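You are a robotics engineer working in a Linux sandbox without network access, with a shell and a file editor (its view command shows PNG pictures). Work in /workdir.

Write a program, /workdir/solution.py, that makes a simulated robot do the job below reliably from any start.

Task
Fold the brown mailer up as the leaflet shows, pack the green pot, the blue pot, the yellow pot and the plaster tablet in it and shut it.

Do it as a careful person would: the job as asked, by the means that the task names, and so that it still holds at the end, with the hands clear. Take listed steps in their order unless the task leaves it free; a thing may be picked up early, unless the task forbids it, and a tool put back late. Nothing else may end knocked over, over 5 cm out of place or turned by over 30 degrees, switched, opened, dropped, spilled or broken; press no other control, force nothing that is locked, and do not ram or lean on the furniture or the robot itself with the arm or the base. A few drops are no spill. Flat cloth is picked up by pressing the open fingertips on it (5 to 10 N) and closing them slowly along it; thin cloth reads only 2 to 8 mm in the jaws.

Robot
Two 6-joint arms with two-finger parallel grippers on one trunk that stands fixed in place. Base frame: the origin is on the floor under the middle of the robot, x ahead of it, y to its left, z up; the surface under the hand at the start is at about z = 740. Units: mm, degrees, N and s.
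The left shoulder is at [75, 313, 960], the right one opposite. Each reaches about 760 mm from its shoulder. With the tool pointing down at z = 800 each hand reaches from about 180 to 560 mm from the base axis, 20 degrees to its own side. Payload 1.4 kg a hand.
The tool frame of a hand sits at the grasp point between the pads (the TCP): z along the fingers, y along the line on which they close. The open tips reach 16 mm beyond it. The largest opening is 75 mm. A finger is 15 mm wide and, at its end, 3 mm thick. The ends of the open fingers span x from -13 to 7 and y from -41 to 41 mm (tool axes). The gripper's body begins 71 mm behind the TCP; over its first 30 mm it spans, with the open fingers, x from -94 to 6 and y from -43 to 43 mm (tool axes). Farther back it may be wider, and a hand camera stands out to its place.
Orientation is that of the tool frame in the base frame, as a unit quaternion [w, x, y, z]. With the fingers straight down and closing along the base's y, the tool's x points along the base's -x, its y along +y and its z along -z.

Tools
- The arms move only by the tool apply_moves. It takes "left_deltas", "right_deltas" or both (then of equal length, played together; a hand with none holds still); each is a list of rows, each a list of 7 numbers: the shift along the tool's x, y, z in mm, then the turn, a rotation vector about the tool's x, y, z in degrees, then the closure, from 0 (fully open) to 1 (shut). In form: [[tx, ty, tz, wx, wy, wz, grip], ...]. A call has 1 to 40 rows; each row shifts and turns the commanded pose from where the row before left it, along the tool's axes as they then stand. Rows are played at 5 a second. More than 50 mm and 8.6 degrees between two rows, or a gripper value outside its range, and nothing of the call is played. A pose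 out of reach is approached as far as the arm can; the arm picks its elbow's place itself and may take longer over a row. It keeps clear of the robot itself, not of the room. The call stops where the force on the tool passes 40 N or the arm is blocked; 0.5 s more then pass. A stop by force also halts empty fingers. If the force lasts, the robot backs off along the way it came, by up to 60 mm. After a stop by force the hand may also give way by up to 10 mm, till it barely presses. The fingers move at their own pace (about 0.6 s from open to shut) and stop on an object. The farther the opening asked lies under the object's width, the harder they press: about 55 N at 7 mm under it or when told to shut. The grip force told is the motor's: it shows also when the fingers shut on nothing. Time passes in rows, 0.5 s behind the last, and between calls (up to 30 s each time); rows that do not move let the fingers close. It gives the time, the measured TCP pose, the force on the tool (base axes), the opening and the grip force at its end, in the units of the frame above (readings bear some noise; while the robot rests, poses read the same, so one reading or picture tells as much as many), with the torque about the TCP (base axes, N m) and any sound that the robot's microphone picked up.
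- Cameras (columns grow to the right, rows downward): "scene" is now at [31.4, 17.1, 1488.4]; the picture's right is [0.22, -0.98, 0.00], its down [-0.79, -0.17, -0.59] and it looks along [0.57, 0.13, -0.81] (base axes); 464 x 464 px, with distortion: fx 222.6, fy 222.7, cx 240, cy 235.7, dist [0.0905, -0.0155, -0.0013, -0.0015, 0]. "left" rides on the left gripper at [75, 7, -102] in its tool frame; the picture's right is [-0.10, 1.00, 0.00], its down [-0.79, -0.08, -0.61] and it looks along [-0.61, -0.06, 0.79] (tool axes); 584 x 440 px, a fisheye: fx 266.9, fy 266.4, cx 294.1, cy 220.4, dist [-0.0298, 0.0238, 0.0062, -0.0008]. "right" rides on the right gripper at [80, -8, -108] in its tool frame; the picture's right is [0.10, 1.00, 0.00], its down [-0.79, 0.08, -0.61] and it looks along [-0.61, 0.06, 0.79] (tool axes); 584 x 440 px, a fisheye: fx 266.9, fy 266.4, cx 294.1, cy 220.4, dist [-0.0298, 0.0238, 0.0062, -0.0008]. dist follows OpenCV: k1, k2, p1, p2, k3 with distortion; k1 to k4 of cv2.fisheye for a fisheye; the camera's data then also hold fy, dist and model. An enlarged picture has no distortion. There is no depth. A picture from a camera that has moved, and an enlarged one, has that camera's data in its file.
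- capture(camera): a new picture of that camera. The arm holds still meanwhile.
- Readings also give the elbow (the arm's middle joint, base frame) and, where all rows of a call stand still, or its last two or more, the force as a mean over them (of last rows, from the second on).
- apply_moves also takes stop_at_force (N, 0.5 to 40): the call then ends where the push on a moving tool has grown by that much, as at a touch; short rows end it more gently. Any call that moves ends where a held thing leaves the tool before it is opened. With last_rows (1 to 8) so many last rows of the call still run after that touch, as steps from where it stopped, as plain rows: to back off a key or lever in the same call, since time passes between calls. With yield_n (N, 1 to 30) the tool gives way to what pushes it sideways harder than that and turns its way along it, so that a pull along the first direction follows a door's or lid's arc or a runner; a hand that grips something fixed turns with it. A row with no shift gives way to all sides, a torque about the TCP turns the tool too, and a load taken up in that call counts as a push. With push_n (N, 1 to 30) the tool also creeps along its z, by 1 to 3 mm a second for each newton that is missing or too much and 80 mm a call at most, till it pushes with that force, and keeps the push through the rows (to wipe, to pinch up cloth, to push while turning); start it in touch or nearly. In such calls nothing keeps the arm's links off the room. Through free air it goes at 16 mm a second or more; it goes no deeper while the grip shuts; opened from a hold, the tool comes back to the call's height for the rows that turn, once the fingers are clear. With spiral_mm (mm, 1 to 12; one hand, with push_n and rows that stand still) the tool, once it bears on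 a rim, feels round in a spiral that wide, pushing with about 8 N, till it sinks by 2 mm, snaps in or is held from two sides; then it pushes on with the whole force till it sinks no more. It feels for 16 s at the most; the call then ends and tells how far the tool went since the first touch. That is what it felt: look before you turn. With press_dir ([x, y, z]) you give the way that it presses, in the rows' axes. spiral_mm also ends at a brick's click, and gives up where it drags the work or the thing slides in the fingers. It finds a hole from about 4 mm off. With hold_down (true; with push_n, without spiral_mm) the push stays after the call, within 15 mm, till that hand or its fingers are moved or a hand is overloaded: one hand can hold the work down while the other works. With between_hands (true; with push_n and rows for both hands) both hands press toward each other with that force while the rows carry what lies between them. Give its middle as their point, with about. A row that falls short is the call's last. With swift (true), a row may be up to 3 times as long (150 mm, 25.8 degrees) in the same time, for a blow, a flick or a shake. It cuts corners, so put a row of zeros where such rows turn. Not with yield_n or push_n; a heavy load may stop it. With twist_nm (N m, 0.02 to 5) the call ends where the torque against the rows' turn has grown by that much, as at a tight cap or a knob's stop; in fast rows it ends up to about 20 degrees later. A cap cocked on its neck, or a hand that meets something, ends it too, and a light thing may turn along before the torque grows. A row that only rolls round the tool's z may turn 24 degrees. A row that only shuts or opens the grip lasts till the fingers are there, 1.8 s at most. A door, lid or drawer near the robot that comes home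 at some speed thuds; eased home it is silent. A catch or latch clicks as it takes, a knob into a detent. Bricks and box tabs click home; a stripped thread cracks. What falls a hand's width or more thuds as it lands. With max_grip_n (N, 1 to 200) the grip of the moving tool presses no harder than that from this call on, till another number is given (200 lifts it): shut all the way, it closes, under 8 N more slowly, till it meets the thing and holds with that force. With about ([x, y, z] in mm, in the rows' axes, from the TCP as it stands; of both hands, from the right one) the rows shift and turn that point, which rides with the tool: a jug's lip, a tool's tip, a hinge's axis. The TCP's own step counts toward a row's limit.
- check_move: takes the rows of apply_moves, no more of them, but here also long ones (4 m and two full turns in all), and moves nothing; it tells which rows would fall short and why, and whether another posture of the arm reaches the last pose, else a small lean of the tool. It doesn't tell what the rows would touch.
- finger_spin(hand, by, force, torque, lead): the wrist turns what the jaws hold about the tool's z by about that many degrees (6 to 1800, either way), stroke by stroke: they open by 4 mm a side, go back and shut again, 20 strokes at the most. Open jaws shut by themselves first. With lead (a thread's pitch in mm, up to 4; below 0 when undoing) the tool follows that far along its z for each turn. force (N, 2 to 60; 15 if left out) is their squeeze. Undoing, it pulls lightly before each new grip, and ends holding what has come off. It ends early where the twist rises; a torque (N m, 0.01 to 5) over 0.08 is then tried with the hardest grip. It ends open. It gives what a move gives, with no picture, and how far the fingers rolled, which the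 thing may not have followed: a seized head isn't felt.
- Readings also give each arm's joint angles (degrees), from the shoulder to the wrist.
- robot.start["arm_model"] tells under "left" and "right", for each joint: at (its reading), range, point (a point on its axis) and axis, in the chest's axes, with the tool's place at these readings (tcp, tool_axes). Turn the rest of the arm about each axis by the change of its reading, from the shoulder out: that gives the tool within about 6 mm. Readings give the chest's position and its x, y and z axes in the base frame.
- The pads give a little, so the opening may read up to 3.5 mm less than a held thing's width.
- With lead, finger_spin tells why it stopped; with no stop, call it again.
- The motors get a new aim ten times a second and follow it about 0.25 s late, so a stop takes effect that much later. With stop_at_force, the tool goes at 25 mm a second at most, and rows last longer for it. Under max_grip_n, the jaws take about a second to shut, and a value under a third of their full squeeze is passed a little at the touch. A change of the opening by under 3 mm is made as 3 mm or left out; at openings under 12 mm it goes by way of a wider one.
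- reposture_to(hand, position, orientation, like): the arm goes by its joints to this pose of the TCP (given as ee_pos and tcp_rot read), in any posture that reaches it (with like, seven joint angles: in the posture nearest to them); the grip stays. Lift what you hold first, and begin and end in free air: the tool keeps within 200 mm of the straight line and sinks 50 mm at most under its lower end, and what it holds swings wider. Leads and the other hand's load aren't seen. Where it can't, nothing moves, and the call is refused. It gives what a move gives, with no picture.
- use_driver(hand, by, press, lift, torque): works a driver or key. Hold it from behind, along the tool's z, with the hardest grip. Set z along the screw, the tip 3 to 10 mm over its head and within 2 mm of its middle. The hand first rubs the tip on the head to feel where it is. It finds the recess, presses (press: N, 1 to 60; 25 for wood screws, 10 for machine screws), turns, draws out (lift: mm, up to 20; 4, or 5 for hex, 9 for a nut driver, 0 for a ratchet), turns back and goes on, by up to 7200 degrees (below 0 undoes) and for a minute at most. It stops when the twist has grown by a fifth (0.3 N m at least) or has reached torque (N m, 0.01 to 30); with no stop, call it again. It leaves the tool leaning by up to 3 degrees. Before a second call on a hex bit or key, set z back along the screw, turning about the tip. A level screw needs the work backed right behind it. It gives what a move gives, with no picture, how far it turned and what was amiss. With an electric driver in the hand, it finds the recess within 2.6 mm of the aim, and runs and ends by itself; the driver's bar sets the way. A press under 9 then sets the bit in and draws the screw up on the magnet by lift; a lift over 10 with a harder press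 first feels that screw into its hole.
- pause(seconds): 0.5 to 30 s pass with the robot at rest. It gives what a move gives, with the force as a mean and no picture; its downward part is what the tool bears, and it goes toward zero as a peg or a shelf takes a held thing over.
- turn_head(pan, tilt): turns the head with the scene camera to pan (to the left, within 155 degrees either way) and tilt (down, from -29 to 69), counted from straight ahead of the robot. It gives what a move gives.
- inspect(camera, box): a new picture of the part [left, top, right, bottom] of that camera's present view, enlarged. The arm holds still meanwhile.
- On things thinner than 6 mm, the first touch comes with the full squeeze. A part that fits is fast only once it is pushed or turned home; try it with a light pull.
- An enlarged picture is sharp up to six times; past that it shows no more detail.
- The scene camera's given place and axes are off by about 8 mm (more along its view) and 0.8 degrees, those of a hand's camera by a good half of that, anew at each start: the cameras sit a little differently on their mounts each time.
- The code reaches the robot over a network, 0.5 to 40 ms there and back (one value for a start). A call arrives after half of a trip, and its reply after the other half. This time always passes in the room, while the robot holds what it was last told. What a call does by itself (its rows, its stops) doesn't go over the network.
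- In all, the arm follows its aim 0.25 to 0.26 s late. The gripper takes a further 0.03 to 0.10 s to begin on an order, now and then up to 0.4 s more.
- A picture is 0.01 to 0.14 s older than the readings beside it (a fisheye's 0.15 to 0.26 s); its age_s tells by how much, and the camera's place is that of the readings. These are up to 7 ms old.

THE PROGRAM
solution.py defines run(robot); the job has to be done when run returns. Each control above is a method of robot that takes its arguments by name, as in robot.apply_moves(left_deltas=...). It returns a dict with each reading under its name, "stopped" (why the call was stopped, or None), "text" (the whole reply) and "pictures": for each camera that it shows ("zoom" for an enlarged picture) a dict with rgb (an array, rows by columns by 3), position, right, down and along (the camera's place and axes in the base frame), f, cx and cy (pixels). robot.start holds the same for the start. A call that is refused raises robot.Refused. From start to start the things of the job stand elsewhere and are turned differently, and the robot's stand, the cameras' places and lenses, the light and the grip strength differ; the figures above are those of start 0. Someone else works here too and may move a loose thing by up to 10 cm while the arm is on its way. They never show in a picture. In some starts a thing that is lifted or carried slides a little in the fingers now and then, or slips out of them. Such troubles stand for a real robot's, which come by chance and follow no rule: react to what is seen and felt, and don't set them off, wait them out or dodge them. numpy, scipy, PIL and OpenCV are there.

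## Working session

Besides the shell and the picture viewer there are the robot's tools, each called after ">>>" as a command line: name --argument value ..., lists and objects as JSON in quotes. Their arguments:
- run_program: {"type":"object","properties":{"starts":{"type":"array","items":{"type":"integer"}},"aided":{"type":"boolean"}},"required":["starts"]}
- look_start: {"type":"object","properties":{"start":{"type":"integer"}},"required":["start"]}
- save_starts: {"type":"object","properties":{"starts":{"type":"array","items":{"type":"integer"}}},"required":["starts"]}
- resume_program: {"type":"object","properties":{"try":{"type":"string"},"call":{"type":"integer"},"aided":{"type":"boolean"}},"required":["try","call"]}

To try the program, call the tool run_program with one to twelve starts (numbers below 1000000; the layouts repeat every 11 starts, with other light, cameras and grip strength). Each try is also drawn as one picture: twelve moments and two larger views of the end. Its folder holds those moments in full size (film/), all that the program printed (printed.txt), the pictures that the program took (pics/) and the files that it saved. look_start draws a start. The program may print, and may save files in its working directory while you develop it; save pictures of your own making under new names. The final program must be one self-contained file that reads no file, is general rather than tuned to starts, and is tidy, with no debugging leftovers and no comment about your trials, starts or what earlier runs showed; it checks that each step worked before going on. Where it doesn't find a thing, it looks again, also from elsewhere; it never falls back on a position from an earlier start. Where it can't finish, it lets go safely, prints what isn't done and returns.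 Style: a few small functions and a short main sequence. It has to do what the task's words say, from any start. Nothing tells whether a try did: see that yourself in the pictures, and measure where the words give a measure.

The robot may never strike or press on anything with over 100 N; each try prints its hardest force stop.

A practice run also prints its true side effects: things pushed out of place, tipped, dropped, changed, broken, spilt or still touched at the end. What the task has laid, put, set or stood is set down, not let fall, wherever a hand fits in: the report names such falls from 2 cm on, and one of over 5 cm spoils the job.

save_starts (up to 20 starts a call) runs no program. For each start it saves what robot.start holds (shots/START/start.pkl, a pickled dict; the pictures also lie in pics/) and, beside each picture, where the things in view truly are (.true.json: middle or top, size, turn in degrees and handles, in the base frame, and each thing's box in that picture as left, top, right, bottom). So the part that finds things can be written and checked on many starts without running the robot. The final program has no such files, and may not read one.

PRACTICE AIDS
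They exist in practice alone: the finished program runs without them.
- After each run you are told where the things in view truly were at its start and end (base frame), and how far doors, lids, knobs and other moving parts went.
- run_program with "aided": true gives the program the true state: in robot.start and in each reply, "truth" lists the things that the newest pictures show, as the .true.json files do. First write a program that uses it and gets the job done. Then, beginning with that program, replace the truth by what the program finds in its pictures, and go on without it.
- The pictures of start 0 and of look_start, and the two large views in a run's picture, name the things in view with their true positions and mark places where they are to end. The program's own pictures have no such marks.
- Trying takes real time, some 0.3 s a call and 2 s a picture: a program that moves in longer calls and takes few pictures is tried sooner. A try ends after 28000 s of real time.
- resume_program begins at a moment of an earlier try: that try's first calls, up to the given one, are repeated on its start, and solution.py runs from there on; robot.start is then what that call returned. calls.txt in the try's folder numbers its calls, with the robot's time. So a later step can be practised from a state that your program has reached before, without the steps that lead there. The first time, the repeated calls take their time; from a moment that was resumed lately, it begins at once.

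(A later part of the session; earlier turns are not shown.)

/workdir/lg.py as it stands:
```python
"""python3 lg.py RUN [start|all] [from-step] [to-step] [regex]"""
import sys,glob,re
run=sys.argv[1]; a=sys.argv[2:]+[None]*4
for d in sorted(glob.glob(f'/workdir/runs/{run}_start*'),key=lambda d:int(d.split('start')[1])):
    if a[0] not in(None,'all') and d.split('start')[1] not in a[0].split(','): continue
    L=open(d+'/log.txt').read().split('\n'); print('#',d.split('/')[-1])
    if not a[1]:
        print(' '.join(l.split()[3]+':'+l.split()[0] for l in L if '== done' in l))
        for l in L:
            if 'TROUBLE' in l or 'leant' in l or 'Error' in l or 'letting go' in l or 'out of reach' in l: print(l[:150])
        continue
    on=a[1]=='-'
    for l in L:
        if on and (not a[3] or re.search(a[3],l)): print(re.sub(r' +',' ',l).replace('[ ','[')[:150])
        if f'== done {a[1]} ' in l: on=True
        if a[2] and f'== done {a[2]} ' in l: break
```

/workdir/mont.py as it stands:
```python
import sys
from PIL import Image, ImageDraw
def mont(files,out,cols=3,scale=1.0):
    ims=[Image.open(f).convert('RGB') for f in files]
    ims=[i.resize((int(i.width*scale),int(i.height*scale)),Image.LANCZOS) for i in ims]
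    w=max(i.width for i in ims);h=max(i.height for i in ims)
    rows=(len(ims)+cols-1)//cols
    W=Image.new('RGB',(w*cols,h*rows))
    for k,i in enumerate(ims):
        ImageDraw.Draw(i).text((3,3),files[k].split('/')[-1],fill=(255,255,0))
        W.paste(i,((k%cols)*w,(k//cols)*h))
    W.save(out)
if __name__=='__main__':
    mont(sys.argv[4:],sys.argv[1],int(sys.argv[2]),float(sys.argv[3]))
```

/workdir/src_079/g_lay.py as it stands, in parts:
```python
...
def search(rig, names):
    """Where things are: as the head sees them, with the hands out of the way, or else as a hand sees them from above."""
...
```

```bash
cd /workdir && python3 lg.py 079 32 earsR rollR | sed -n '1,200p' | grep -v "withdraw\|release" | cut -c1-175 | sed -n '1,84p'
```

```text
# 079_start32
202@340 . crease_side 204 r [265 -20 60] off [1 0 -3] w0.0 F 2 
204@340 look crease_side r q0.59 [408 -47 -91] err [-2.2 -2.4 0. ] F80 B66 Rfe99 Rbe96?
205@343 . crease_side 206 l [34 -41 85] off [-5 4 4] w2.5 F 3 F58
206@346 . crease_side 207 r [190 -20 28] off [6 1 -4] w0.0 F 9 Rout8 Rtop4 Rin3
207@348 . crease_side 208 l [35 -60 35] off [2 -2 0] w2.5 F 13 F74 Rout12 Rtop8 Rin7
208@349 TROUBLE side INJECTED
209@349 PRINT ('creasing the right wall: INJECTED',)
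216@366 look attempt - q0.53 [400 -39 -91] err [-16.3 3.1 0.1] F65? B53? Rfe91/99 Rbe93 Rout26/0
217@367 == done side 15:21:12
218@367 look hold_front - q0.54 [400 -40 -92] err [-16.4 2.4 0.1] F65? B54? Rfe92/99 Rbe94 Rout29/0
219@374 . hold_front 64 r [75 -79 120] off [1 0 0] w35.8 F 4 
221@374 look hold_front r q0.64 [418 -40 -91] err [1.8 1.9 0.2] F48 B67 Rfe93/99 Rbe92/95 Rout28/0
222@379 . hold_front 67 r [55 -57 22] off [-3 7 3] w2.5 F 2 F65 B69
223@381 . hold_front 69 r [55 -51 23] off [-2 4 1] w2.5 F 11 F82
224@381 look hold_front - q0.95 [424 -41 -90] err [1.8 -0.7 0.2] F80 B70 Rfe93/99 Rbe92 Rout28/0
225@386 . fold_ear 172 l [171 -83 80] off [2 -2 0] w0.0 F 3 
227@386 look fold_ear l q0.65 [420 -42 -91] err [-2.7 -1.2 -0.4] F80 B71 Rfe93/99 Rbe92 Rout28/0
228@388 . fold_ear 174 l [126 -83 20] off [2 -4 -2] w0.0 F 4 
229@393 . fold_ear 175 l [75 -46 20] off [0 1 1] w0.0 F 7 Lfe172
231@399 . fold_ear 177 l [197 -36 70] off [-1 -1 -1] w0.0 F 3 Lfe99
233@399 look fold_ear l q0.71 [422 -39 -90] err [-0.8 2.3 0.2] F81 B72 Lfe99 Rfe93/99 Rbe92 Rout28/0
234@402 . fold_ear 172 l [171 86 80] off [1 1 -2] w0.0 F 3 
236@402 look fold_ear l q0.84 [422 -40 -91] err [-0.3 1. -0.1] F81 B71 Lfe101? Rfe93/99 Rbe92 Rout28/0
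237@404 . fold_ear 174 l [126 86 20] off [2 -1 -1] w0.0 F 4 
238@409 . fold_ear 175 l [75 49 20] off [2 2 1] w0.0 F 9 B63 Lbe172
240@415 . fold_ear 177 l [197 39 70] off [0 -3 -3] w0.0 F 4 Lbe99
242@415 look fold_ear l q0.77 [423 -39 -91] err [-1.4 1.9 0.2] F81 B66? Lfe99? Lbe95/99 Rfe93/99 Rbe92 Rout28/0
243@417 == done earsL 15:22:40
244@417 . bear_on_ears 223 r [54 -54 23] off [-1 1 1] w2.5 F 11 F78
245@419 . bear_on_ears 224 l [76 2 100] off [-1 -1 -4] w44.5 F 6 
247@419 look bear_on_ears l q0.91 [424 -41 -91] err [1.2 0.5 -0.1] F76 B67? Lfe102 Lbe96/99 Rfe98 Rbe90/95 Rout28/0
248@422 . bear_on_ears 226 l [76 2 46] off [-2 1 6] w44.2 F 13 Lbe107
249@425 . bear_on_ears 227 l [76 2 36] off [-1 -1 0] w12.6 F 16 F92 B93 Lfe102
249@425 . bear_on_ears 227 r [52 -50 23] off [-1 4 1] w2.5 F 9 
250@426 . bear_on_ears 229 l [76 2 36] off [-2 -3 0] w12.9 F 15 
254@438 . bear_on_ears 231 l [76 2 36] off [-5 -2 4] w19.3 F 9 F88 B89 Lfe106 Lbe113
255@442 . roll_right 277 r [235 -12 55] off [1 -2 -2] w0.0 F 2 
257@442 look roll_right r q0.61 [425 -42 -91] err [-0.6 -1.8 0.2] F85 B91 Lfe102/107 Lbe95/113 Rfe98? Rbe93?
258@447 . roll_side 242 r [96 -12 78] off [1 -1 -1] w61.9 F 4 
259@450 . roll_side 243 r [86 -12 13] off [4 -3 -2] w24.1 F 5 Rfe96
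260@453 . roll_side 244 r [98 -12 13] off [2 0 0] w2.5 F 4 Rfe89
261@455 . seat_tab 260 r [99 -12 13] off [0 -1 -2] w3.6 F 13 
262@456 . seat_tab 260 r [99 -12 13] off [-1 -3 -1] w8.4 F 14 F90 Lfe114 Lbe118 Rfe87
263@458 . seat_tab 260 r [99 -12 13] off [-4 -1 -2] w2.8 F 7 Rfe91
264@460 . seat_tab 260 r [99 -12 13] off [-6 -4 -3] w3.1 F 12 
265@461 . seat_tab 260 r [99 -12 13] off [-4 -5 -3] w8.7 F 17 Lfe116
266@462 . seat_tab 260 r [99 -12 13] off [-4 -4 -1] w12.3 F 16 
267@463 . seat_tab 260 r [99 -12 13] off [-6 -1 -2] w3.1 F 5 
268@466 . seat_tab 260 r [99 -12 13] off [-6 -5 -4] w5.3 F 17 F93
269@467 . seat_tab 260 r [99 -12 13] off [-5 -5 -2] w11.8 F 19 
270@469 . seat_tab 261 r [99 -12 13] off [-6 -1 -2] w2.5 F 6 
270@469 TROUBLE rollR the right tab did not click
271@469 PRINT ('rolling the right wall over: the right tab did not click',)
278@484 look attempt - q0.70 [414 -34 -91] err [-9.7 -0.8 0.4] F74? B67? lid4? flap5? Lfe100? Lbe96? Lwing-4? Rfe89 Rbe99/95 Rout26/0 Rtop-21/0 Rin-11
279@484 look hold_front - q0.72 [414 -34 -91] err [-9.7 -1. 0.3] F74? B66? lid6? Lfe101? Lbe97? Lout7? Ltop4? Lwing-4? Rfe89 Rbe99/95 Rout26/0 Rtop-22
280@494 . hold_front 64 r [75 -68 124] off [-2 -2 5] w36.1 F 2 
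282@494 look hold_front r q0.71 [425 -32 -91] err [1.3 1.1 0.2] F55 B73 Lfe101? Lbe98? Rfe87/90 Rbe94 Rout19/0 Rtop-24/0 Rin-14/0
283@499 . hold_front 67 r [55 -57 22] off [-1 1 2] w2.2 F 3 F66
284@501 . hold_front 69 r [55 -51 23] off [0 -1 1] w2.2 F 10 F83
285@501 look hold_front - q0.93 [425 -33 -91] err [1. -0.6 -0.4] F82 B74 Lfe97 Lbe96? Rfe87/90 Rbe94 Rout19/0 Rtop-24/0 Rin-14/0
286@502 . bear_on_ears 223 r [54 -55 23] off [-1 -1 0] w2.2 F 9 F79
287@507 . bear_on_ears 224 l [76 2 100] off [1 2 -2] w44.0 F 3 
289@507 look bear_on_ears l q0.88 [424 -33 -91] err [-0.8 -0.4 -0.7] F77 B75? Lfe99 Lbe95/99 Rfe86/90 Rbe92 Rout19/0 Rtop-24/0 Rin-14?
290@509 . bear_on_ears 226 l [76 2 46] off [-1 2 6] w43.7 F 9 B71 Lbe104
291@512 ! the right forearm leant on something, up to 5 N 
291@512 . bear_on_ears 227 l [76 2 36] off [1 2 4] w13.4 F 17 F92 B93 Lbe106 Lwing-2
291@512 . bear_on_ears 227 r [54 -47 23] off [-1 2 1] w2.2 F 8 
292@513 ! the right forearm leant on something, up to 7 N 
292@513 . bear_on_ears 229 l [76 2 36] off [-2 -1 4] w13.7 F 16 
293@514 ! the right forearm leant on something, up to 7 N 
296@526 . bear_on_ears 231 l [76 2 36] off [-2 -1 5] w18.5 F 10 
297@529 . roll_right 277 r [235 -12 55] off [0 -2 0] w0.0 F 4 
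300@529 look roll_right r q0.58* [426 -34 -89] err [-2.7 -0.5 1.3] F66/54 B92 Lfe100 Lbe95/106 Rfe91? Rbe95? Rout10? Rtop-17/0 Rin-7/0
301@534 . roll_side 242 r [96 -12 78] off [2 -3 -3] w61.9 F 2 
302@538 . roll_side 243 r [86 -12 13] off [3 -6 -2] w24.1 F 5 
303@540 . roll_side 244 r [98 -12 13] off [3 0 1] w1.4 F 5 
304@542 . seat_tab 260 r [99 -12 13] off [-1 -1 0] w1.4 F 11 Rfe95
305@543 . seat_tab 260 r [99 -12 13] off [-9 -7 -2] w2.8 F 12 F57 Lbe103 Rfe110
306@545 . seat_tab 260 r [99 -12 13] off [2 1 0] w1.4 F 4 Rfe90
307@547 . seat_tab 260 r [99 -12 13] off [-2 -3 -1] w1.4 F 10 Rfe97
308@548 . seat_tab 260 r [99 -12 13] off [-12 -9 -2] w2.2 F 13 Lfe106 Lbe109 Rfe107
309@550 . seat_tab 260 r [99 -12 13] off [-13 -11 -3] w4.2 F 13 Lfe109 Rfe111
310@552 . seat_tab 260 r [99 -12 13] off [0 4 0] w1.4 F 8 Lfe107 Rfe89
```

```bash
cd /workdir && cat src/e_find.py; cat t26.py; python3 lg.py 079 26 side rollR ' l \[|TROU|!' | cut -c1-120 | tail -22; sed -n '328,345p' runs/079_start26/calls.txt | cut -c1-200
```

```text
from d_arm import *

# ---------------------------------------------------------------- finding things

POT = np.array([heading(a) * 18 + z * Z for a in range(0, 360, 20) for z in (19, 28)])
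TABLET = 'plaster tablet'
BLOCK = np.array([(a * 24, b * 16, z) for a in (-1, 1) for b in (-1, 1) for z in (0, 20)], float)
Kind = namedtuple('Kind', 'tint hue_range solid yaws width grip')
THINGS = {'green pot': Kind((-.2, .32), 22, POT, [0], 36, 23),
          'blue pot': Kind((-.31, -.33), 22, POT, [0], 36, 23),
          'yellow pot': Kind((.19, .7), 10, POT, [0], 36, 23),
          TABLET: Kind((.15, .07), 19, BLOCK, range(0, 180, 5), 48, 20)}


def grid(middle, span, cell):
    """Level points round a middle; rows run along y and columns along x."""
    steps = np.arange(-(span // cell), span // cell + 1) * cell
    return middle + np.stack(np.meshgrid(steps, steps, 0), -1)[:, :, 0]


def chart(view, image, points, unknown):
    """What an image shows at the points of a grid."""
    hidden = view.hidden(points[::4, ::4].reshape(-1, 3)).reshape(points[::4, ::4].shape[:2])
    values = sample(image, view.project(points))
    hidden = np.kron(hidden, np.ones((4, 4), bool))[:len(points), :len(points)]
    return np.where(hidden | np.isnan(values), unknown, values).astype(np.float32)


def match(view, likeness, solids, middle, span, cell, yaws):
    """The place and turn on the table, within a span of a middle, at which solids best cover the likeness; and how well."""
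    top, eye, best = max(s[:, 2].max() for s in solids) * .8, view.pose.p, (-1, None)
    middle = vec(*middle[:2], TABLE + top)
    shadows = [[on_table(*middle[:2], yaw)(s) - eye for s in solids] for yaw in yaws]
    shadows = [[(eye + s * (middle[2] - eye[2]) / s[:, 2:] - middle)[:, :2] / cell for s in each] for each in shadows]
    ring = int(np.ceil(max(7, 2.5 * cell) / cell))
    half = int(max(np.abs(s).max() for each in shadows for s in each)) + ring + 1
    points = grid(middle, span + half * cell, cell)
    seen = chart(view, likeness.astype(np.float32), points, .4)
    for yaw, each in zip(yaws, shadows):
        shape = np.zeros((2 * half + 1,) * 2, np.uint8)
        for s in each:
            cv2.fillConvexPoly(shape, cv2.convexHull(np.int32((s + half) * 16)), 1, shift=4)
        rim = cv2.dilate(shape, cv2.getStructuringElement(cv2.MORPH_ELLIPSE, (2 * ring + 1,) * 2)) - shape
        scores = cv2.matchTemplate(seen, np.float32(shape / shape.sum() - rim / rim.sum()), cv2.TM_CCORR)
        _, score, _, (i, j) = cv2.minMaxLoc(scores)
        if score > best[0]:
            best = score, on_table(*points[j + half, i + half, :2], yaw)
    return best


def find_thing(view, name, middle, span, shade=0):
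    """How well a pot or the tablet matches near a place, and its pose there."""
    kind, light = THINGS[name], view.light + shade
    ratio = view.tint.astype(np.float32).view(np.complex64)[..., 0] / complex(*kind.tint)
    likeness = (np.abs(np.angle(ratio, deg=True)) < kind.hue_range) & (np.abs(ratio) > .5) & (np.abs(ratio) < 2.6) & (light > -1.3)
    likeness = likeness * np.clip((light + 1.5) / .8, 0, 1)
    pose = match(view, likeness, [kind.solid], middle, span, 2.5, kind.yaws[::3])[1]
    return match(view, likeness, [kind.solid], pose.p, 9, .75, kind.yaws)


def find_mailer(view, mailer, middle, span, yaws):
    likeness = np.where(np.isnan(view.brown), .4, (view.brown > .55) & (view.tint @ unit(CARD_TINT) < .7))
    return Mailer(match(view, likeness, mailer.solids(), middle, span, 5, yaws)[1], mailer.angles)


Table = namedtuple('Table', 'front left points room')


def find_table(view, blank):
    """The table's front and left edge, and for points on it the distance to the nearest thing or edge."""
    points = grid(vec(450, 0, TABLE), 550, 2.5)
    panels = blank.pose([outline.mean(0) for outline in OUTLINES])
    xs, ys, x, y = points[0, :, 0], points[:, 0, 1], panels[:, 0].min() + 40, panels[:, 1].max() - 40
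    light, a, b = (chart(view, m, points, np.nan) for m in (view.light, *np.moveaxis(view.tint, -1, 0).copy()))
    plain = np.hypot(a, b) < .11
    top = np.where(plain, light, np.nan)

    def edge(top, light, places):
        """Going outwards, the first line along which the light falls."""
        fall = np.nan_to_num(np.sort(np.nan_to_num(top[:, :-4] - light[:, 4:], nan=-9), 0))
        count = (fall > -9).sum(0)
        fall = fall[np.minimum(len(fall) - (count * .6).astype(int), len(fall) - 1), np.arange(len(count))] * (count > 25)
        first = np.argmax(np.r_[fall > .07, True])
        return places[min(first + 2 + np.argmax(np.r_[fall[first:first + 4], 0]), len(places) - 1)]

    across, nearer = np.abs(ys) < 250, np.flatnonzero((xs < x) & (xs > 170))[::-1]
    front = edge(top[across][:, nearer], light[across][:, nearer], xs[nearer])
    along = (xs > front + 15) & (xs < front + 350)
    left = edge(top[ys > y][:, along].T, light[ys > y][:, along].T, ys[ys > y])
    free = cv2.blur(np.float32(plain & (light > -.8)), (3, 3)) > .5
    free &= (xs > front) & (xs < front + 350) & (ys < left)[:, None]
    return Table(front, left, points, cv2.distanceTransform(np.uint8(free), cv2.DIST_L2, 5) * 2.5)
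import sys,pickle,glob,re; sys.path.insert(0,'src')
from j_main import *
np.set_printoptions(precision=1,suppress=True,linewidth=200)
def load(f):
    (vs,m,doubt,r),tp,ta,g=pickle.load(open(f,'rb')); return [View(*v) for v in vs],m,doubt,r,tp,ta,g
def looks(runs,pat):
    for d in sorted(sum((glob.glob(f'runs/{r}_start*') for r in runs),[])):
        for l in open(d+'/log.txt'):
            if re.search(pat,l): yield d,int(l.split('@')[0]),l
if __name__=='__main__':
  for d,n,l in looks(['075','076','078'],'look shut'):
    f=f'{d}/look{n:04d}.pkl'
    vs,m,doubt,r,tp,ta,g=load(f)
    if 'lid' not in doubt: continue
    m=Mailer(g.inv()@tp,m.angles); m.pose.p[2]=TABLE
    o=[]
    for lid,flap in((91,88),(75,90),(58,75),(42,65),(28,72),(12,45)):
        k=fit(vs,m.folded({'lid':lid,'flap':flap}),np.r_[5,5,1,.5,.5,2,[10 if n in doubt else 3 for n in HINGES]],(12,9,6,4,3))[0]; a,b=support(vs,k)
        o.append(f"{k.angles['lid']:.0f}/{k.angles['flap']:.0f}:{a-.3*b:.0f}({a/b:.2f})")
    print(d[5:],ta.get('lid'),ta.get('flap'),*o)
274@435 . release 49 l [32 -62 29] off [-1 3 4] w2.6 F 4 F62 B66
275@438 . release 50 l [160 -87 130] off [0 -3 -3] w29.6 F 5 
276@445 . release 52 l [374 -156 202] off [-1 -1 0] w75.0 F 3 F46
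284@461 . fold_ear 172 l [171 -88 80] off [0 -2 -2] w0.0 F 3 
287@464 . fold_ear 174 l [126 -83 20] off [0 -2 -1] w0.0 F 4 
288@468 . fold_ear 175 l [75 -46 20] off [1 2 -1] w0.0 F 11 Lfe172
290@474 . fold_ear 177 l [197 -36 70] off [-1 -1 -2] w0.0 F 5 Lfe99
293@478 . fold_ear 172 l [171 86 80] off [1 -1 0] w0.0 F 4 
294@478 TROUBLE earsL INJECTED
297@482 . withdraw 173 l [216 86 187] off [-1 -2 -2] w24.0 F 12 
298@487 . withdraw 174 l [373 -174 199] off [0 1 0] w75.0 F 5 
310@516 . fold_ear 172 l [171 86 80] off [1 1 2] w0.0 F 6 
313@519 . fold_ear 174 l [126 86 20] off [1 1 0] w0.0 F 8 
314@523 . fold_ear 175 l [75 49 20] off [0 4 4] w0.0 F 7 B63 Lbe172 Lwing-0
316@529 . fold_ear 177 l [197 39 70] off [-1 0 -3] w0.0 F 9 Lbe98
321@533 . bear_on_ears 224 l [76 2 100] off [2 0 -2] w44.3 F 6 
324@536 . bear_on_ears 226 l [76 2 46] off [-2 2 7] w44.2 F 8 Lbe106
325@540 . bear_on_ears 227 l [76 2 36] off [-4 -1 1] w12.8 F 15 F93 B93 Lfe105 Lbe112
326@541 . bear_on_ears 229 l [76 2 36] off [-4 -3 0] w13.1 F 15 
330@553 . bear_on_ears 231 l [76 2 36] off [-6 -2 4] w19.1 F 9 F89 B89 Lfe108 Lbe116
339@574 ! heard click
341@579 . roll_right 281 l [66 -1 126] off [-5 5 40] w35.3 F 4 
328 544.7 s apply_moves
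329 551.6 s apply_moves
330 553.3 s apply_moves
331 557.3 s apply_moves
332 557.6 s capture
333 557.6 s inspect
334 562.5 s apply_moves
335 567.2 s apply_moves
336 568.3 s apply_moves
337 570.6 s apply_moves
338 572.8 s apply_moves
339 574.4 s apply_moves
340 575.9 s apply_moves
341 578.6 s apply_moves
342 579.6 s pause
343 584.3 s apply_moves
344 584.6 s capture
345 584.7 s inspect
```

```bash
cd /workdir && python3 lg.py 079 26 earsL rollR | cut -c1-120 | tail -14; grep -l "left the tool" runs/07[689]*/*.txt | head; cat src/d_arm.py | sed -n 1,60p
```

```text
329@552 . release 52 r [426 -216 197] off [-2 -2 0] w75.0 F 8 
330@553 . bear_on_ears 231 l [76 2 36] off [-6 -2 4] w19.1 F 9 F89 B89 Lfe108 Lbe116
331@557 . roll_right 277 r [235 -12 55] off [-1 -5 -4] w0.0 F 3 
333@557 look roll_right r q0.82 [492 33 -89] err [0.3 0.7 0.8] F88 B90 Lfe100/108 Lbe99/116 Rfe98? Rbe97? Rout43?
334@562 . roll_side 242 r [96 -12 78] off [7 3 -1] w61.9 F 9 Rout91 Rtop8 Rin5
336@568 . roll_side 243 r [86 -12 13] off [-3 1 -1] w24.2 F 4 F82 Lfe103 Lbe99 Rfe89 Rbe89 Rout89 Rtop84 Rin78
336@568 . roll_side 243 r [86 -12 13] off [-3 1 -1] w24.2 F 4 
337@571 . roll_side 244 r [98 -12 13] off [1 0 -1] w9.0 F 4 Rtop72 Rin108
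338@573 . seat_tab 260 r [99 -12 13] off [1 -2 -3] w9.5 F 12 Rout90 Rtop77 Rin104
339@574 ! heard click
339@574 . seat_tab 260 r [99 -12 13] off [-19 1 -3] w11.3 F 13 B82 Lfe116 Lbe104 Rtop80 Rin101
340@576 . seat_tab 261 r [99 -12 13] off [-8 3 -1] w8.9 F 10 F85 Lfe100 Lbe90
341@579 . roll_right 281 l [66 -1 126] off [-5 5 40] w35.3 F 4 
342@580 == done rollR 15:25:10
from c_see import *

# ---------------------------------------------------------------- the arms

JOINTS = [0, 1, 3, 4, 5, 6]
SPRING = vec(80, 80, 80, 10, 10, 10)          # N m / rad
FRICTION = vec(.2, .7, .55, .48, .42, .3)     # degrees of lag


def reading_pose(reply, h):
    w, x, y, z = reply[h + '_tcp_rot']
    return Pose(reply[h + '_ee_pos'], Rotation.from_quat([x, y, z, w]).as_matrix())


def hand_spheres(pose, width):
    fingers = [(x, s * (width + t) / 2, z, t / 2 + 4) for s in (-1, 1)
               for z, back, t in ((13, -4, 3), (5, -11, 5), (-4, -18, 7), (-14, -28, 11), (-26, -45, 17), (-42, -80, 26), (-60, -94, 26))
               for x in np.arange(6 - t / 2, back, -max(t, 6))]
    body = [(x, y, -80, 26) for x in (-12, -45, -78) for y in (-38, 0, 38)] + [(-44, 0, -120, 44), (25, 0, -130, 18), (80, 0, -115, 32)]
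    spheres = np.array(fingers + body)
    return np.c_[pose(spheres[:, :3]), spheres[:, 3]]


class Arm:
    """An arm's kinematics, and what the pictures tell of the errors of its joints and of its camera's mount."""

    def __init__(self, start, h):
        model, chest = start['arm_model'][h], vec(start['chest position'])
        self.zero, self.limits, self.points, self.axes = (np.array(model[k], float)[JOINTS] for k in ('at', 'range', 'point', 'axis'))
        self.points, self.axes = self.points + chest, unit(self.axes)
        self.tool = Pose(model['tcp'] + chest, Rotation.from_matrix(np.transpose(model['tool_axes'])).as_matrix())
        self.told_mount = self.mount = reading_pose(start, h).inv() @ camera_pose(start['pictures'][h])
        self.error = np.zeros(6)

    def forward(self, q):
        """The tool's pose, and a point and the axis of each joint."""
        pose, points, axes = Pose(), [], []
        for p, axis, angle in zip(self.points, self.axes, q - self.zero):
            points.append(pose(p))
            axes.append(pose.Q @ axis)
            Q = turn(axis * angle)
            pose = pose @ Pose(p - Q @ p, Q)
        return pose @ self.tool, np.array(points), np.array(axes)

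    def inverse(self, goal, q):
        """The joint angles near q that come closest to a pose, and by how many mm they miss it."""
        for _ in range(60):
            pose, points, axes = self.forward(q)
            miss = np.r_[goal.p - pose.p, 200 * cv2.Rodrigues(goal.Q @ pose.Q.T)[0].ravel()]
            if np.linalg.norm(miss) < .05:
                break
            J = np.c_[np.cross(axes, pose.p - points), 200 * axes].T
            step = np.degrees(np.linalg.solve(J.T @ J + 25 * np.eye(6), J.T @ miss))
            q = np.clip(q + step * min(1, 20 / np.abs(step).max()), *(self.limits + (1, -1)).T)
        return q, np.linalg.norm(miss)

    def spheres(self, q, width):
        """Spheres that cover the hand, the links and the wrist's motor."""
        pose, points, axes = self.forward(q)
        links = [np.c_[np.linspace(points[i], points[i + 1], n), np.full(n, r)] for i, n, r in ((1, 7, 58), (2, 8, 52), (3, 3, 48), (4, 2, 44))]
```

```bash
cd /workdir && python3 lg.py 079 26 wing shut | sed -n '/TROUBLE/,$p' | grep -v withdraw | sed -E 's/ (Lfe|Lbe|Lout|Ltop|Lin|Rfe|Rbe|Rout|Rtop|Rin)[-0-9/?]+//g' | cut -c1-130 | head -42; python3 lg.py 079 24 wing shut | sed -n '/ 396@\|^396@/,$p' | grep -v withdraw | sed -E 's/ (Lfe|Lbe|Lout|Ltop|Lin|Rfe|Rbe|Rout|Rtop|Rin)[-0-9/?]+//g' | cut -c1-130 | head -30
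```

```text
556@934 TROUBLE shut INJECTED
557@934 PRINT ('shutting the lid: INJECTED',)
564@952 look attempt - q1.00 [435 25 -97] err [2.2 -0.4 -0. ] F88? B93? lid25? flap63? Lwing93/101
565@960 . lid_is_shut 166 r [190 0 130] off [1 0 -3] w75.0 F 2 
567@960 look lid_is_shut r q0.79 [435 27 -97] err [2.5 2. 0.1] F89 B94 lid24/27 flap64/70 Lwing93?
568@968 . open_lid 181 r [150 -24 151] off [0 0 0] w0.0 F 4 
570@968 look open_lid r q0.70 [438 24 -97] err [5. -1.2 -0.1] F88 B92 lid26 flap65/70 Lwing94/101
571@973 . open_lid 183 r [70 81 172] off [2 0 -1] w0.0 F 9 lid21 flap63
573@980 . open_lid 185 r [150 4 169] off [1 1 -1] w0.0 F 5 
574@980 look open_lid - q0.99 [435 43 -99] err [1.1 1.3 0.4] F85/90 B92 lid21 flap58/63 Lwing102
575@980 look hold_lid - q0.96 [435 44 -99] err [1. 1.4 0.5] F85/90 B92 lid20 flap58/63 Lwing102
576@986 . hold_lid 73 r [80 -65 153] off [3 1 -1] w42.4 F 4 
578@986 look hold_lid r q0.72 [435 42 -99] err [1.1 -0.5 0.1] F87 B91 lid21 flap59/63 Lwing102
579@990 . hold_lid 75 r [45 -5 143] off [-1 2 -1] w2.2 F 3 flap58
580@994 . hold_lid 77 r [45 50 164] off [-2 1 -3] w2.2 F 12 lid14 flap-4
581@994 look hold_lid - q0.87 [444 41 -99] err [9.8 -0.4 0.4] F79/90 B94/90 lid-1/14 Lwing102 
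582@998 . pinch_wing 88 l [195 72 140] off [1 -1 -1] w45.0 F 9 B90
584@998 look pinch_wing l q0.72 [444 40 -99] err [9.4 -1.9 0.4] F83? B94/90 lid-0/16 flap-1/-4 Lwing102
584@998 . pinch_wing 90 l [197 72 140] off [1 -1 -1] w45.0 F 9 
584@998 TROUBLE shut a place is out of reach
585@998 PRINT ('shutting the lid: a place is out of reach',)
592@1014 look attempt - q0.98 [451 32 -89] err [-0.4 0.5 -0. ] F87? B91? lid18? flap52? Lwing105/101
593@1023 . lid_is_shut 166 r [190 0 130] off [-1 0 0] w74.6 F 4 
595@1023 look lid_is_shut r q0.89 [452 33 -89] err [0.8 0.8 -0. ] F90 B92 lid16/21 flap34/13 Lwing104?
596@1023 look hold_lid - q1.01 [452 31 -90] err [1.5 -0.2 -0.2] F89 B92 lid15/21 flap36/13 Lwing103? 
597@1029 . hold_lid 73 r [80 -43 190] off [0 -1 -1] w41.6 F 5 
599@1029 look hold_lid r q0.71 [455 32 -90] err [3.7 0.2 -0.4] F89 B91? lid17/21 flap33/13 Lwing103 R
600@1038 . hold_lid 75 r [45 6 153] off [-1 -2 -4] w2.2 F 3 lid24 flap28
601@1041 . hold_lid 77 r [45 50 164] off [0 -1 -6] w2.2 F 14 lid20 flap-7
602@1041 look hold_lid - q0.89 [465 31 -90] err [13.2 -0. 0.7] F102? B95/90 lid-1/20 flap-0/-7 Lwing103
603@1045 . pinch_wing 88 l [195 72 140] off [3 1 0] w45.0 F 9 
605@1045 look pinch_wing l q0.54 [457 30 -89] err [5.1 -1.3 0.9] F102/90 B96/90 lid-1/20 flap0/-7 Lwing103
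606@1047 . pinch_wing 90 l [121 67 98] off [-1 0 0] w45.0 F 14 
607@1050 . pinch_wing 91 l [76 26 98] off [-6 3 5] w45.1 F 9 Lwing148
608@1051 . pinch_wing 93 l [74 27 98] off [-6 7 4] w36.1 F 5 Lwing155
609@1053 . pinch_wing 94 l [79 39 98] off [-4 1 -1] w7.7 F 5 lid17 flap-5 Lwing172
610@1057 . crease_flap 125 r [45 37 152] off [-3 -3 -5] w2.2 F 7 lid20 flap69
612@1064 . crease_flap 127 r [85 -8 211] off [-1 0 0] w22.2 F 7 flap25
613@1068 . fold_flap 132 r [60 45 220] off [1 -2 -6] w41.2 F 15 
615@1068 look fold_flap r q0.68 [459 35 -89] err [13.9 2.8 0.8] F103/90 B89 lid3/18 flap46/25 Lwing164/172
615@1068 . fold_flap 136 r [66 40 219] off [1 -2 -6] w41.2 F 15 
615@1068 TROUBLE shut a place is out of reach
396@704 look lower_lid r q0.52 [406 26 -94] err [-0.3 2.1 0.2] F91 B86/92 lid51/27 flap112/131 Lwing101?
397@705 . lower_lid 150 r [33 -31 82] off [2 4 6] w32.9 F 4 lid41
398@707 . lower_lid 150 r [33 -38 68] off [4 -4 -3] w32.9 F 9 lid64 flap118
399@708 . lower_lid 150 r [31 -34 64] off [7 -7 -8] w34.0 F 6 lid70 flap114
400@709 TROUBLE shut INJECTED
401@709 PRINT ('shutting the lid: INJECTED',)
408@726 look attempt - q0.92 [386 12 -102] err [1.6 -1.1 -0.1] F107? B93? lid47? flap19? Lwing86/99 R
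409@734 . lid_is_shut 166 r [190 0 130] off [1 0 1] w75.0 F 3 
411@734 look lid_is_shut r q0.80 [386 13 -102] err [1.1 0.2 -0.2] F108/90 B93 lid38/41 flap77 Lwing87?
412@741 . open_lid 181 r [150 -33 127] off [0 -1 1] w0.0 F 4 
414@741 look open_lid r q0.70 [388 11 -102] err [3.7 -1.8 -0.5] F108/90 B93 lid38/41 flap74 Lwing89? R
415@747 . open_lid 183 r [70 81 172] off [0 -1 -1] w0.0 F 7 lid32 flap71
417@754 . open_lid 185 r [150 -5 163] off [0 0 0] w0.0 F 5 
418@754 look open_lid - q0.86 [385 27 -106] err [1.7 -0.5 -0.2] F104/90 B92 lid42/32 flap11/71 Lwing90?
419@754 look hold_lid - q0.89 [386 30 -106] err [2.6 2.7 -0.1] F88 B92 lid43/32 flap9/71 Lwing91?
420@759 . hold_lid 73 r [80 -81 166] off [1 -1 -1] w42.1 F 4 
422@759 look hold_lid r q0.68 [386 29 -106] err [3.2 1.1 -0.2] F89 B92 lid46/32 flap11/71 Lwing89? Rbe
423@768 . hold_lid 75 r [45 -36 125] off [-3 2 6] w8.5 F 3 lid41 flap58
423@768 TROUBLE shut the lid is not in the hand
424@768 PRINT ('shutting the lid: the lid is not in the hand',)
429@777 look attempt - q0.92 [394 31 -107] err [3.5 3.4 -0.1] F88? B92? lid91? flap108? Lwing89/99 
430@784 . lid_is_shut 166 r [190 0 130] off [-1 0 1] w75.0 F 5 
432@784 look lid_is_shut r q0.84 [393 31 -107] err [2.8 3.5 -0.1] F89 B91 lid91/35 flap83/60 Lwing89? 
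433@791 . shut 204 r [440 28 207] off [0 0 -1] w75.0 F 4 
434@792 == done shut 15:30:15
```

```bash
cd /workdir && F='s/ (Lfe|Lbe|Rfe|Rbe)[-0-9/?]+//g'; python3 lg.py 079 29 earsL rollR | sed -E "$F" | cut -c1-130 | sed -n '8,30p'; python3 lg.py 079 22 yellow tablet | sed -E "$F" | cut -c1-130 | tail -22; python3 lg.py 079 28 rollR rollL | sed -E "$F" | grep -v "seat_tab 260" | cut -c1-130 | sed -n '6,42p'
```

```text
241@448 . bear_on_ears 223 r [51 -57 22] off [-1 1 1] w2.2 F 9 F78
242@453 . bear_on_ears 224 l [76 2 100] off [0 0 0] w44.0 F 5 
244@453 look bear_on_ears l q0.84 [455 -43 -88] err [1.8 -1.4 -0.4] F78 B66? Rout42/46
245@456 . bear_on_ears 226 l [76 2 46] off [-1 0 5] w43.7 F 8
246@459 . bear_on_ears 227 l [76 2 36] off [-1 0 0] w12.4 F 17 F92 B91
246@459 . bear_on_ears 227 r [52 -52 23] off [-1 3 1] w2.2 F 8 
247@460 . bear_on_ears 229 l [76 2 36] off [-2 -2 0] w12.4 F 15 
248@461 . release 49 r [52 -52 23] off [-3 4 2] w2.2 F 7
249@464 . release 50 r [159 -46 138] off [0 -1 -2] w30.4 F 8 lid-2
250@468 . release 52 r [349 -177 206] off [0 -2 -2] w75.0 F 5 
251@470 . bear_on_ears 231 l [76 2 36] off [-5 -1 5] w18.9 F 10 F88 B87
252@473 . roll_right 277 r [235 -12 55] off [1 -2 -4] w0.0 F 3 
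254@473 look roll_right r q0.68 [455 -41 -88] err [-0.5 0.6 -1.1] F87 B86 Rout45?
255@479 . roll_side 242 r [96 -12 78] off [8 3 -3] w61.7 F 8 Rout91 Rtop10 Rin6
256@482 . roll_side 243 r [86 -12 13] off [-30 28 46] w24.2 F 20 F50 B80 Rout94 Rtop17 Rin1
257@483 TROUBLE rollR INJECTED
258@483 PRINT ('rolling the right wall over: INJECTED',)
260@486 . withdraw 173 l [131 -2 124] off [0 1 -1] w43.1 F 8 Rout92 Rtop15
261@491 . withdraw 174 l [444 -150 206] off [-1 0 0] w75.0 F 5 F45 B67
263@495 . withdraw 173 r [62 -15 173] off [1 -1 -2] w48.0 F 5 Rout87 Rtop13
264@498 ! heard thud
264@498 . withdraw 174 r [355 -174 202] off [0 -2 0] w75.0 F 5 
266@498 look attempt - q0.01* [309 105 -140] err [165.5 469.2 -58.4] B125? Rout110? Rtop30? Rin30?
303@534 . pick 126 r [243 170 5] off [0 1 1] w74.6 F 2 
304@536 . pick 127 r [243 170 5] off [0 -1 -3] w47.2 F 2 
305@539 . carry 146 r [236 -35 44] off [0 -2 -2] w47.2 F 4 
306@542 . put_in 41 r [-63 -7 72] off [1 -1 -2] w47.2 F 11 
308@542 look put_in r q0.82 [384 27 -90] err [0.3 0.5 -0.7] F88 B90 Lout90 Ltop81 Lin97 Rout90? Rtop72? Rin113?
309@544 . put_in 44 r [-63 2 68] off [-1 -3 -3] w47.2 F 1 
310@547 . put_in 45 r [-54 5 6] off [-6 0 6] w47.2 F 9 
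311@548 TROUBLE tablet INJECTED
312@548 PRINT ('packing the plaster tablet: INJECTED',)
314@550 . put_back 10 r [-61 6 74] off [0 -2 -1] w47.2 F 6 
315@553 . carry 146 r [243 171 72] off [-2 -2 -1] w47.2 F 12 
316@556 . set_down 151 r [243 170 1] off [-2 1 40] w47.2 F 18 lid6
317@558 . set_down 153 r [241 171 130] off [-1 -2 -4] w69.0 F 6 lid1
319@562 . withdraw 173 r [238 144 241] off [1 0 -1] w75.0 F 15 
320@565 . withdraw 174 r [426 -93 200] off [0 1 0] w75.0 F 4 
322@565 look attempt - q0.00* [384 27 -90] err [-124.7 200.5 33.3] F88 B90 lid80/1 Lout90? Ltop81? Lin97? Rout90 Rtop7
322@565 PRINT ('packing the plaster tablet: the mailer is not to be made out',)
326@567 look attempt - q0.00* [384 27 -90] err [-124.7 200.5 33.3] F88 B90 lid80/1 Lout90? Ltop81? Lin97? Rout90 Rtop72/87
326@567 PRINT ('packing the plaster tablet: the mailer is not to be made out',)
330@569 look attempt - q0.00* [384 27 -90] err [-124.7 200.5 33.3] F88 B90 lid80/1 Lout90? Ltop81? Lin97? Rout90 Rtop72/87
330@569 PRINT ('packing the plaster tablet: the mailer is not to be made out',)

212@402 . get_under_left 298 r [102 -7 17] off [1 -1 1] w9.1 F 14 Lout13 Ltop8 Lin7
213@402 look get_under_left - q0.82 [433 9 -92] err [4. 0.6 -0.6] F86 B88? Lout1/13 Ltop1/8 Lin1/7 Rout90 Rtop82/88 Rin98/92
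214@406 . roll_side 242 l [96 -12 78] off [4 2 0] w61.6 F 5 Lout91
215@409 . roll_side 243 l [86 -12 13] off [-4 15 13] w25.2 F 8 Lout89 Ltop98 Lin62
216@412 . roll_side 244 l [98 -12 13] off [-7 17 14] w21.1 F 9 
217@414 . roll_left 309 r [103 -11 103] off [0 1 -1] w25.7 F 4 
218@418 . roll_left 310 r [413 -128 207] off [-5 -4 -1] w74.6 F 2 lid-2
221@424 TROUBLE rollL INJECTED
222@424 PRINT ('rolling the left wall over: INJECTED',)
224@428 . withdraw 173 l [50 -26 136] off [1 0 -2] w35.1 F 4 Lout80 Ltop59 Lin67
225@432 . withdraw 174 l [386 -157 202] off [0 0 1] w74.9 F 4 
228@432 look attempt - q0.98* [420 -26 -93] err [2. -1.6 -0.2] F87? B88? Lout51? Ltop57? Lin63? Rout90 Rtop79/88 Rin99/91
229@442 . pinch_wall 249 r [81 -12 100] off [0 -2 -3] w35.6 F 2 
231@442 look pinch_wall r q0.94 [421 -26 -93] err [2.6 -1.6 -0.2] F87 B88 Lout51? Ltop55? Lin62? Rout88 Rtop79/88 Rin100/
232@447 . pinch_wall 251 r [99 -12 13] off [0 -2 -1] w8.8 F 3 
233@451 . get_under_left 289 l [260 -12 60] off [0 -3 -1] w0.0 F 3 Ltop56
235@451 look get_under_left l q0.55 [420 -30 -93] err [1.4 -7.6 -0.1] F88 B87 Lout51 Ltop52/56 Lin65? Rout88 Rtop79/88 Rin1
236@453 . get_under_left 296 r [97 -13 18] off [2 -4 -2] w8.8 F 5 Lout51
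237@456 . get_under_left 297 l [190 -12 30] off [0 -1 -1] w0.0 F 5 Lin63
238@457 . get_under_left 298 r [94 -13 16] off [5 -5 -3] w8.8 F 10 
239@457 look get_under_left - q0.96 [419 -28 -93] err [2.6 0.2 -0.2] F87 B88? Lout51 Ltop51/56 Lin68/63 Rout88 Rtop79/88 Rin
240@462 . roll_side 242 l [62 -12 76] off [6 1 -3] w62.1 F 5 Lout71
241@464 . roll_side 243 l [86 -12 13] off [-11 3 8] w43.7 F 6 Lout83 Ltop-5 Lin131
242@467 . roll_side 244 l [98 -12 13] off [-10 4 8] w43.7 F 6 Ltop-2
243@470 . roll_left 309 r [102 -16 97] off [0 -1 0] w26.0 F 4
244@473 . roll_left 310 r [367 -109 216] off [0 -1 1] w74.6 F 2 
255@491 . seat_tab 261 l [99 -12 13] off [1 -3 -5] w8.6 F 3 Ltop60 Lin119
255@491 TROUBLE rollL the left tab did not click
256@491 PRINT ('rolling the left wall over: the left tab did not click',)
258@494 . withdraw 173 l [98 -50 120] off [1 -1 -2] w33.0 F 4 Lout87 Ltop43 Lin106
259@498 . withdraw 174 l [431 -146 179] off [-1 1 0] w74.6 F 2 Ltop26
262@498 look attempt - q1.00* [375 -32 -92] err [1. -0.1 -0.4] F86? B89? Lout48? Ltop58/26 Lin47? Rout90 Rtop78/87 Rin1
263@508 . pinch_wall 249 r [81 -12 100] off [-1 -2 0] w35.6 F 3 
265@508 look pinch_wall r q0.86 [376 -33 -92] err [2. -1.1 -0.3] F86 B89 Lout49? Ltop56? Lin48? Rout89 Rtop78/87 Rin102/9
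266@513 . pinch_wall 251 r [99 -12 13] off [0 0 -2] w8.8 F 4 
267@517 . get_under_left 289 l [260 -12 60] off [0 -2 0] w0.0 F 3 Lout51
269@517 look get_under_left l q0.53 [374 -38 -92] err [0.9 -8. -0.2] F88 B88 Lout48 Ltop51/26 Lin49? Rout89 Rtop78/88 Ri
```

```bash
cd /workdir && cat > t28.py <<'E'
import glob,re,sys
for d in sorted(sum((glob.glob(f'runs/{r}_start*') for r in sys.argv[1:]),[]),key=lambda d:(d[5:8],int(d.split('start')[1]))):
    L=[re.sub(' +',' ',l).replace('[ ','[') for l in open(d+'/log.txt')]; out=[]
    for h in 'rl':
        idx=[i for i,l in enumerate(L) if re.search(rf'roll_side \d+ {h} \[96 ',l)]
        if not idx: continue
        i=idx[0]; seq=[];n=0
        for l in L[i:]:
            m=re.search(rf'roll_side \d+ {h} \[(\d+).*off (\[.*?\]) w([\d.]+)',l)
            if m:
                s=(m[2] if m[1]!='98' else 'w'+m[3])
                if not seq or seq[-1]!=s: seq.append(s)
            if 'click' in l and 'heard' in l: break
            if 'TROUBLE' in l: n=-n-100; break
            n+='seat_tab' in l
        out.append(f"{h} {' '.join(seq):32s} n{n}")
    print(d[5:8],d.split('start')[1].rjust(2),' | '.join(out))
E
python3 t28.py 076 078 079; ls runs/079_start29/pics | tail -12; ls runs/079_start29/film
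```

```text
076  0 r [5 4 -2] [-5 7 6] w21.8          n0 | l [5 1 -3] [-6 7 7] w8.9 [-1 3 2]  n0
076  1 r [6 3 -2] [-6 8 4] w21.8 [0 6 1]  n0 | l [4 2 -3] [-4 9 6] w21.1 [-5 7 3] [3 6 2] n0
076  2 r [6 4 1] [-4 6 6] w21.8 [0 6 3]   n0 | l [5 2 -1] [-6 7 7] w21.8 [-2 6 5] n0
076  3 
076  4 r [5 5 -1] [-5 6 6] w21.9 [0 5 3]  n0 | l [5 0 1] [-6 7 9] w21.8           n0
076  5 r [6 2 -2] [-4 5 5] w22.2 [1 4 3]  n0 | l [5 4 -2] [-5 7 9] w22.0 [-4 7 8] [4 6 7] n-100
076  6 
076  7 r [7 2 -1] [-4 7 7] w22.0          n0 | l [5 5 -2] [-5 7 6] w21.5 [0 6 3]  n0
076  8 r [6 4 0] [-3 8 8] w21.4 [3 6 5]   n0 | l [5 0 -2] [-7 7 7] w22.7 [-1 4 2] n0
076 10 r [6 2 -1] [-5 8 7] w9.4 [-2 5 5]  n0 | l [-6 15 39] [-8 22 55] w2.4 [-2 23 49] [-3 23 49] [-2 23 49] n-100
078 11 r [7 3 -2] [-4 5 5] w22.0          n1 | l [4 3 1] [-6 8 8] w21.2           n3
078 12 r [6 6 0] [-4 9 6] w20.3           n1 | l [5 2 -2] [-5 8 5] w21.7          n4
078 13 r [7 5 0] [-4 8 5] w21.8           n0 | l [6 2 -3] [-6 10 7] w21.6         n1
078 14 r [8 5 -2] [-5 7 7] w22.6          n1 | l [6 -1 -4] [-8 4 5] w20.1         n1
078 15 r [6 2 -2] [-4 3 3] w9.9           n1 | l [6 -1 -3] [-7 5 8] w22.6         n1
078 16 r [7 3 -2] [-5 5 4] w22.4          n1 | l [5 3 -1] [-5 8 8] w21.8          n0
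078 17 r [6 3 -3] [-4 8 7] w21.9          n0 | l [5 1 -1] [-6 7 9] w21.9          n1
078 18 r [8 2 -2] [-3 7 7] w22.2          n1 | l [6 3 -3] [-7 7 8] w21.8          n1
078 19 r [4 4 0] [-3 7 7] w21.3           n1 | l [4 2 -2] [-7 6 5] w22.7          n1
078 20 r [4 2 -1] [-4 6 5] w21.4          n0 | l [6 0 -1] [-5 7 8] w21.4          n1
078 21 
079 22 r [5 4 -1] [-5 7 8] w21.8          n4 | l [5 3 -1] [-6 6 7] w21.4          n4
079 23 r [6 3 -2] [-6 11 6] w21.6         n3 | l [5 2 -1] [-6 9 7] w21.0          n4
079 24 r [7 4 -2] [-4 7 7] w21.6          n1 | l [6 0 -2] [-5 7 6] w20.2          n4
079 25 r [7 3 -1] [-6 6 8] w22.1          n-103 | l [5 1 0] [-6 5 8] w22.4           n1
079 26 r [7 3 -1] [-3 1 -1] w9.0          n1 | l [-4 10 36] [3 20 38] w2.8        n-110
079 27 r [8 3 -1] [-4 8 8] w21.3          n1 | l [5 5 0] [-5 9 9] w21.4           n0
079 28 r [5 1 -2] [-4 7 9] w21.6          n4 | l [4 2 0] [-4 15 13] w21.1         n-102
079 29 r [8 3 -3] [-30 28 46]             n-100
079 30 r [5 4 0] [-4 8 9] w21.2           n4 | l [5 2 0] [-6 6 9] w21.4           n1
079 31 r [6 6 -2] [-4 9 7] w21.6          n1 | l [6 3 -3] [-6 8 8] w21.6          n1
079 32 r [1 -1 -1] [4 -3 -2] w2.5         n-110
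306_zoom.json
306_zoom.png
307_scene.json
307_scene.png
310_zoom.json
310_zoom.png
311_scene.json
311_scene.png
314_zoom.json
314_zoom.png
315_scene.json
315_scene.png
00_0s.png
01_35s.png
02_64s.png
03_84s.png
04_109s.png
05_148s.png
06_177s.png
07_244s.png
08_343s.png
09_453s.png
10_501s.png
11_523s.png
```

```bash
cd /workdir && diff src_078/h_fold.py src/h_fold.py | head -40; diff src_078/f_move.py src/f_move.py | head -50; python3 lg.py 079 29 earsL rollR 'bear_on_ears|roll_' | cut -c1-200; ls runs/079_start29/pics | grep png | sed -n '70,100p' | tr '\n' ' '
```

```text
# 079_start29
241@448 . bear_on_ears 223 r [51 -57 22] off [-1 1 1] w2.2 F 9 F78
242@453 . bear_on_ears 224 l [76 2 100] off [0 0 0] w44.0 F 5 
244@453 look bear_on_ears l q0.84 [455 -43 -88] err [1.8 -1.4 -0.4] F78 B66? Lfe103/99 Lbe96/99 Rfe98 Rbe96 Rout42/46
245@456 . bear_on_ears 226 l [76 2 46] off [-1 0 5] w43.7 F 8 Lbe102
246@459 . bear_on_ears 227 l [76 2 36] off [-1 0 0] w12.4 F 17 F92 B91 Lfe102
246@459 . bear_on_ears 227 r [52 -52 23] off [-1 3 1] w2.2 F 8 
247@460 . bear_on_ears 229 l [76 2 36] off [-2 -2 0] w12.4 F 15 
251@470 . bear_on_ears 231 l [76 2 36] off [-5 -1 5] w18.9 F 10 F88 B87 Lfe106 Lbe108
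252@473 . roll_right 277 r [235 -12 55] off [1 -2 -4] w0.0 F 3 
254@473 look roll_right r q0.68 [455 -41 -88] err [-0.5 0.6 -1.1] F87 B86 Lfe103/106 Lbe96/109 Rfe99? Rbe95? Rout45?
255@479 . roll_side 242 r [96 -12 78] off [8 3 -3] w61.7 F 8 Rout91 Rtop10 Rin6
256@482 . roll_side 243 r [86 -12 13] off [-30 28 46] w24.2 F 20 F50 B80 Lfe114 Lbe136 Rbe122 Rout94 Rtop17 Rin1
243_zoom.png 245_left.png 246_zoom.png 252_left.png 253_zoom.png 255_left.png 256_zoom.png 263_zoom.png 271_zoom.png 273_zoom.png 275_right.png 276_zoom.png 279_zoom.png 283_left.png 284_zoom.png 293_right.png 294_zoom.png 299_zoom.png 306_zoom.png 307_scene.png 310_zoom.png 311_scene.png 314_zoom.png 315_scene.png 
```

```bash
cd /workdir && python3 mont.py m.png 2 1 runs/079_start29/pics/293_right.png runs/079_start29/pics/294_zoom.png runs/079_start29/film/09_453s.png runs/079_start29/film/10_501s.png; ls runs/079_start29/pics | grep png | tail -3
```

```text
311_scene.png
314_zoom.png
315_scene.png
```

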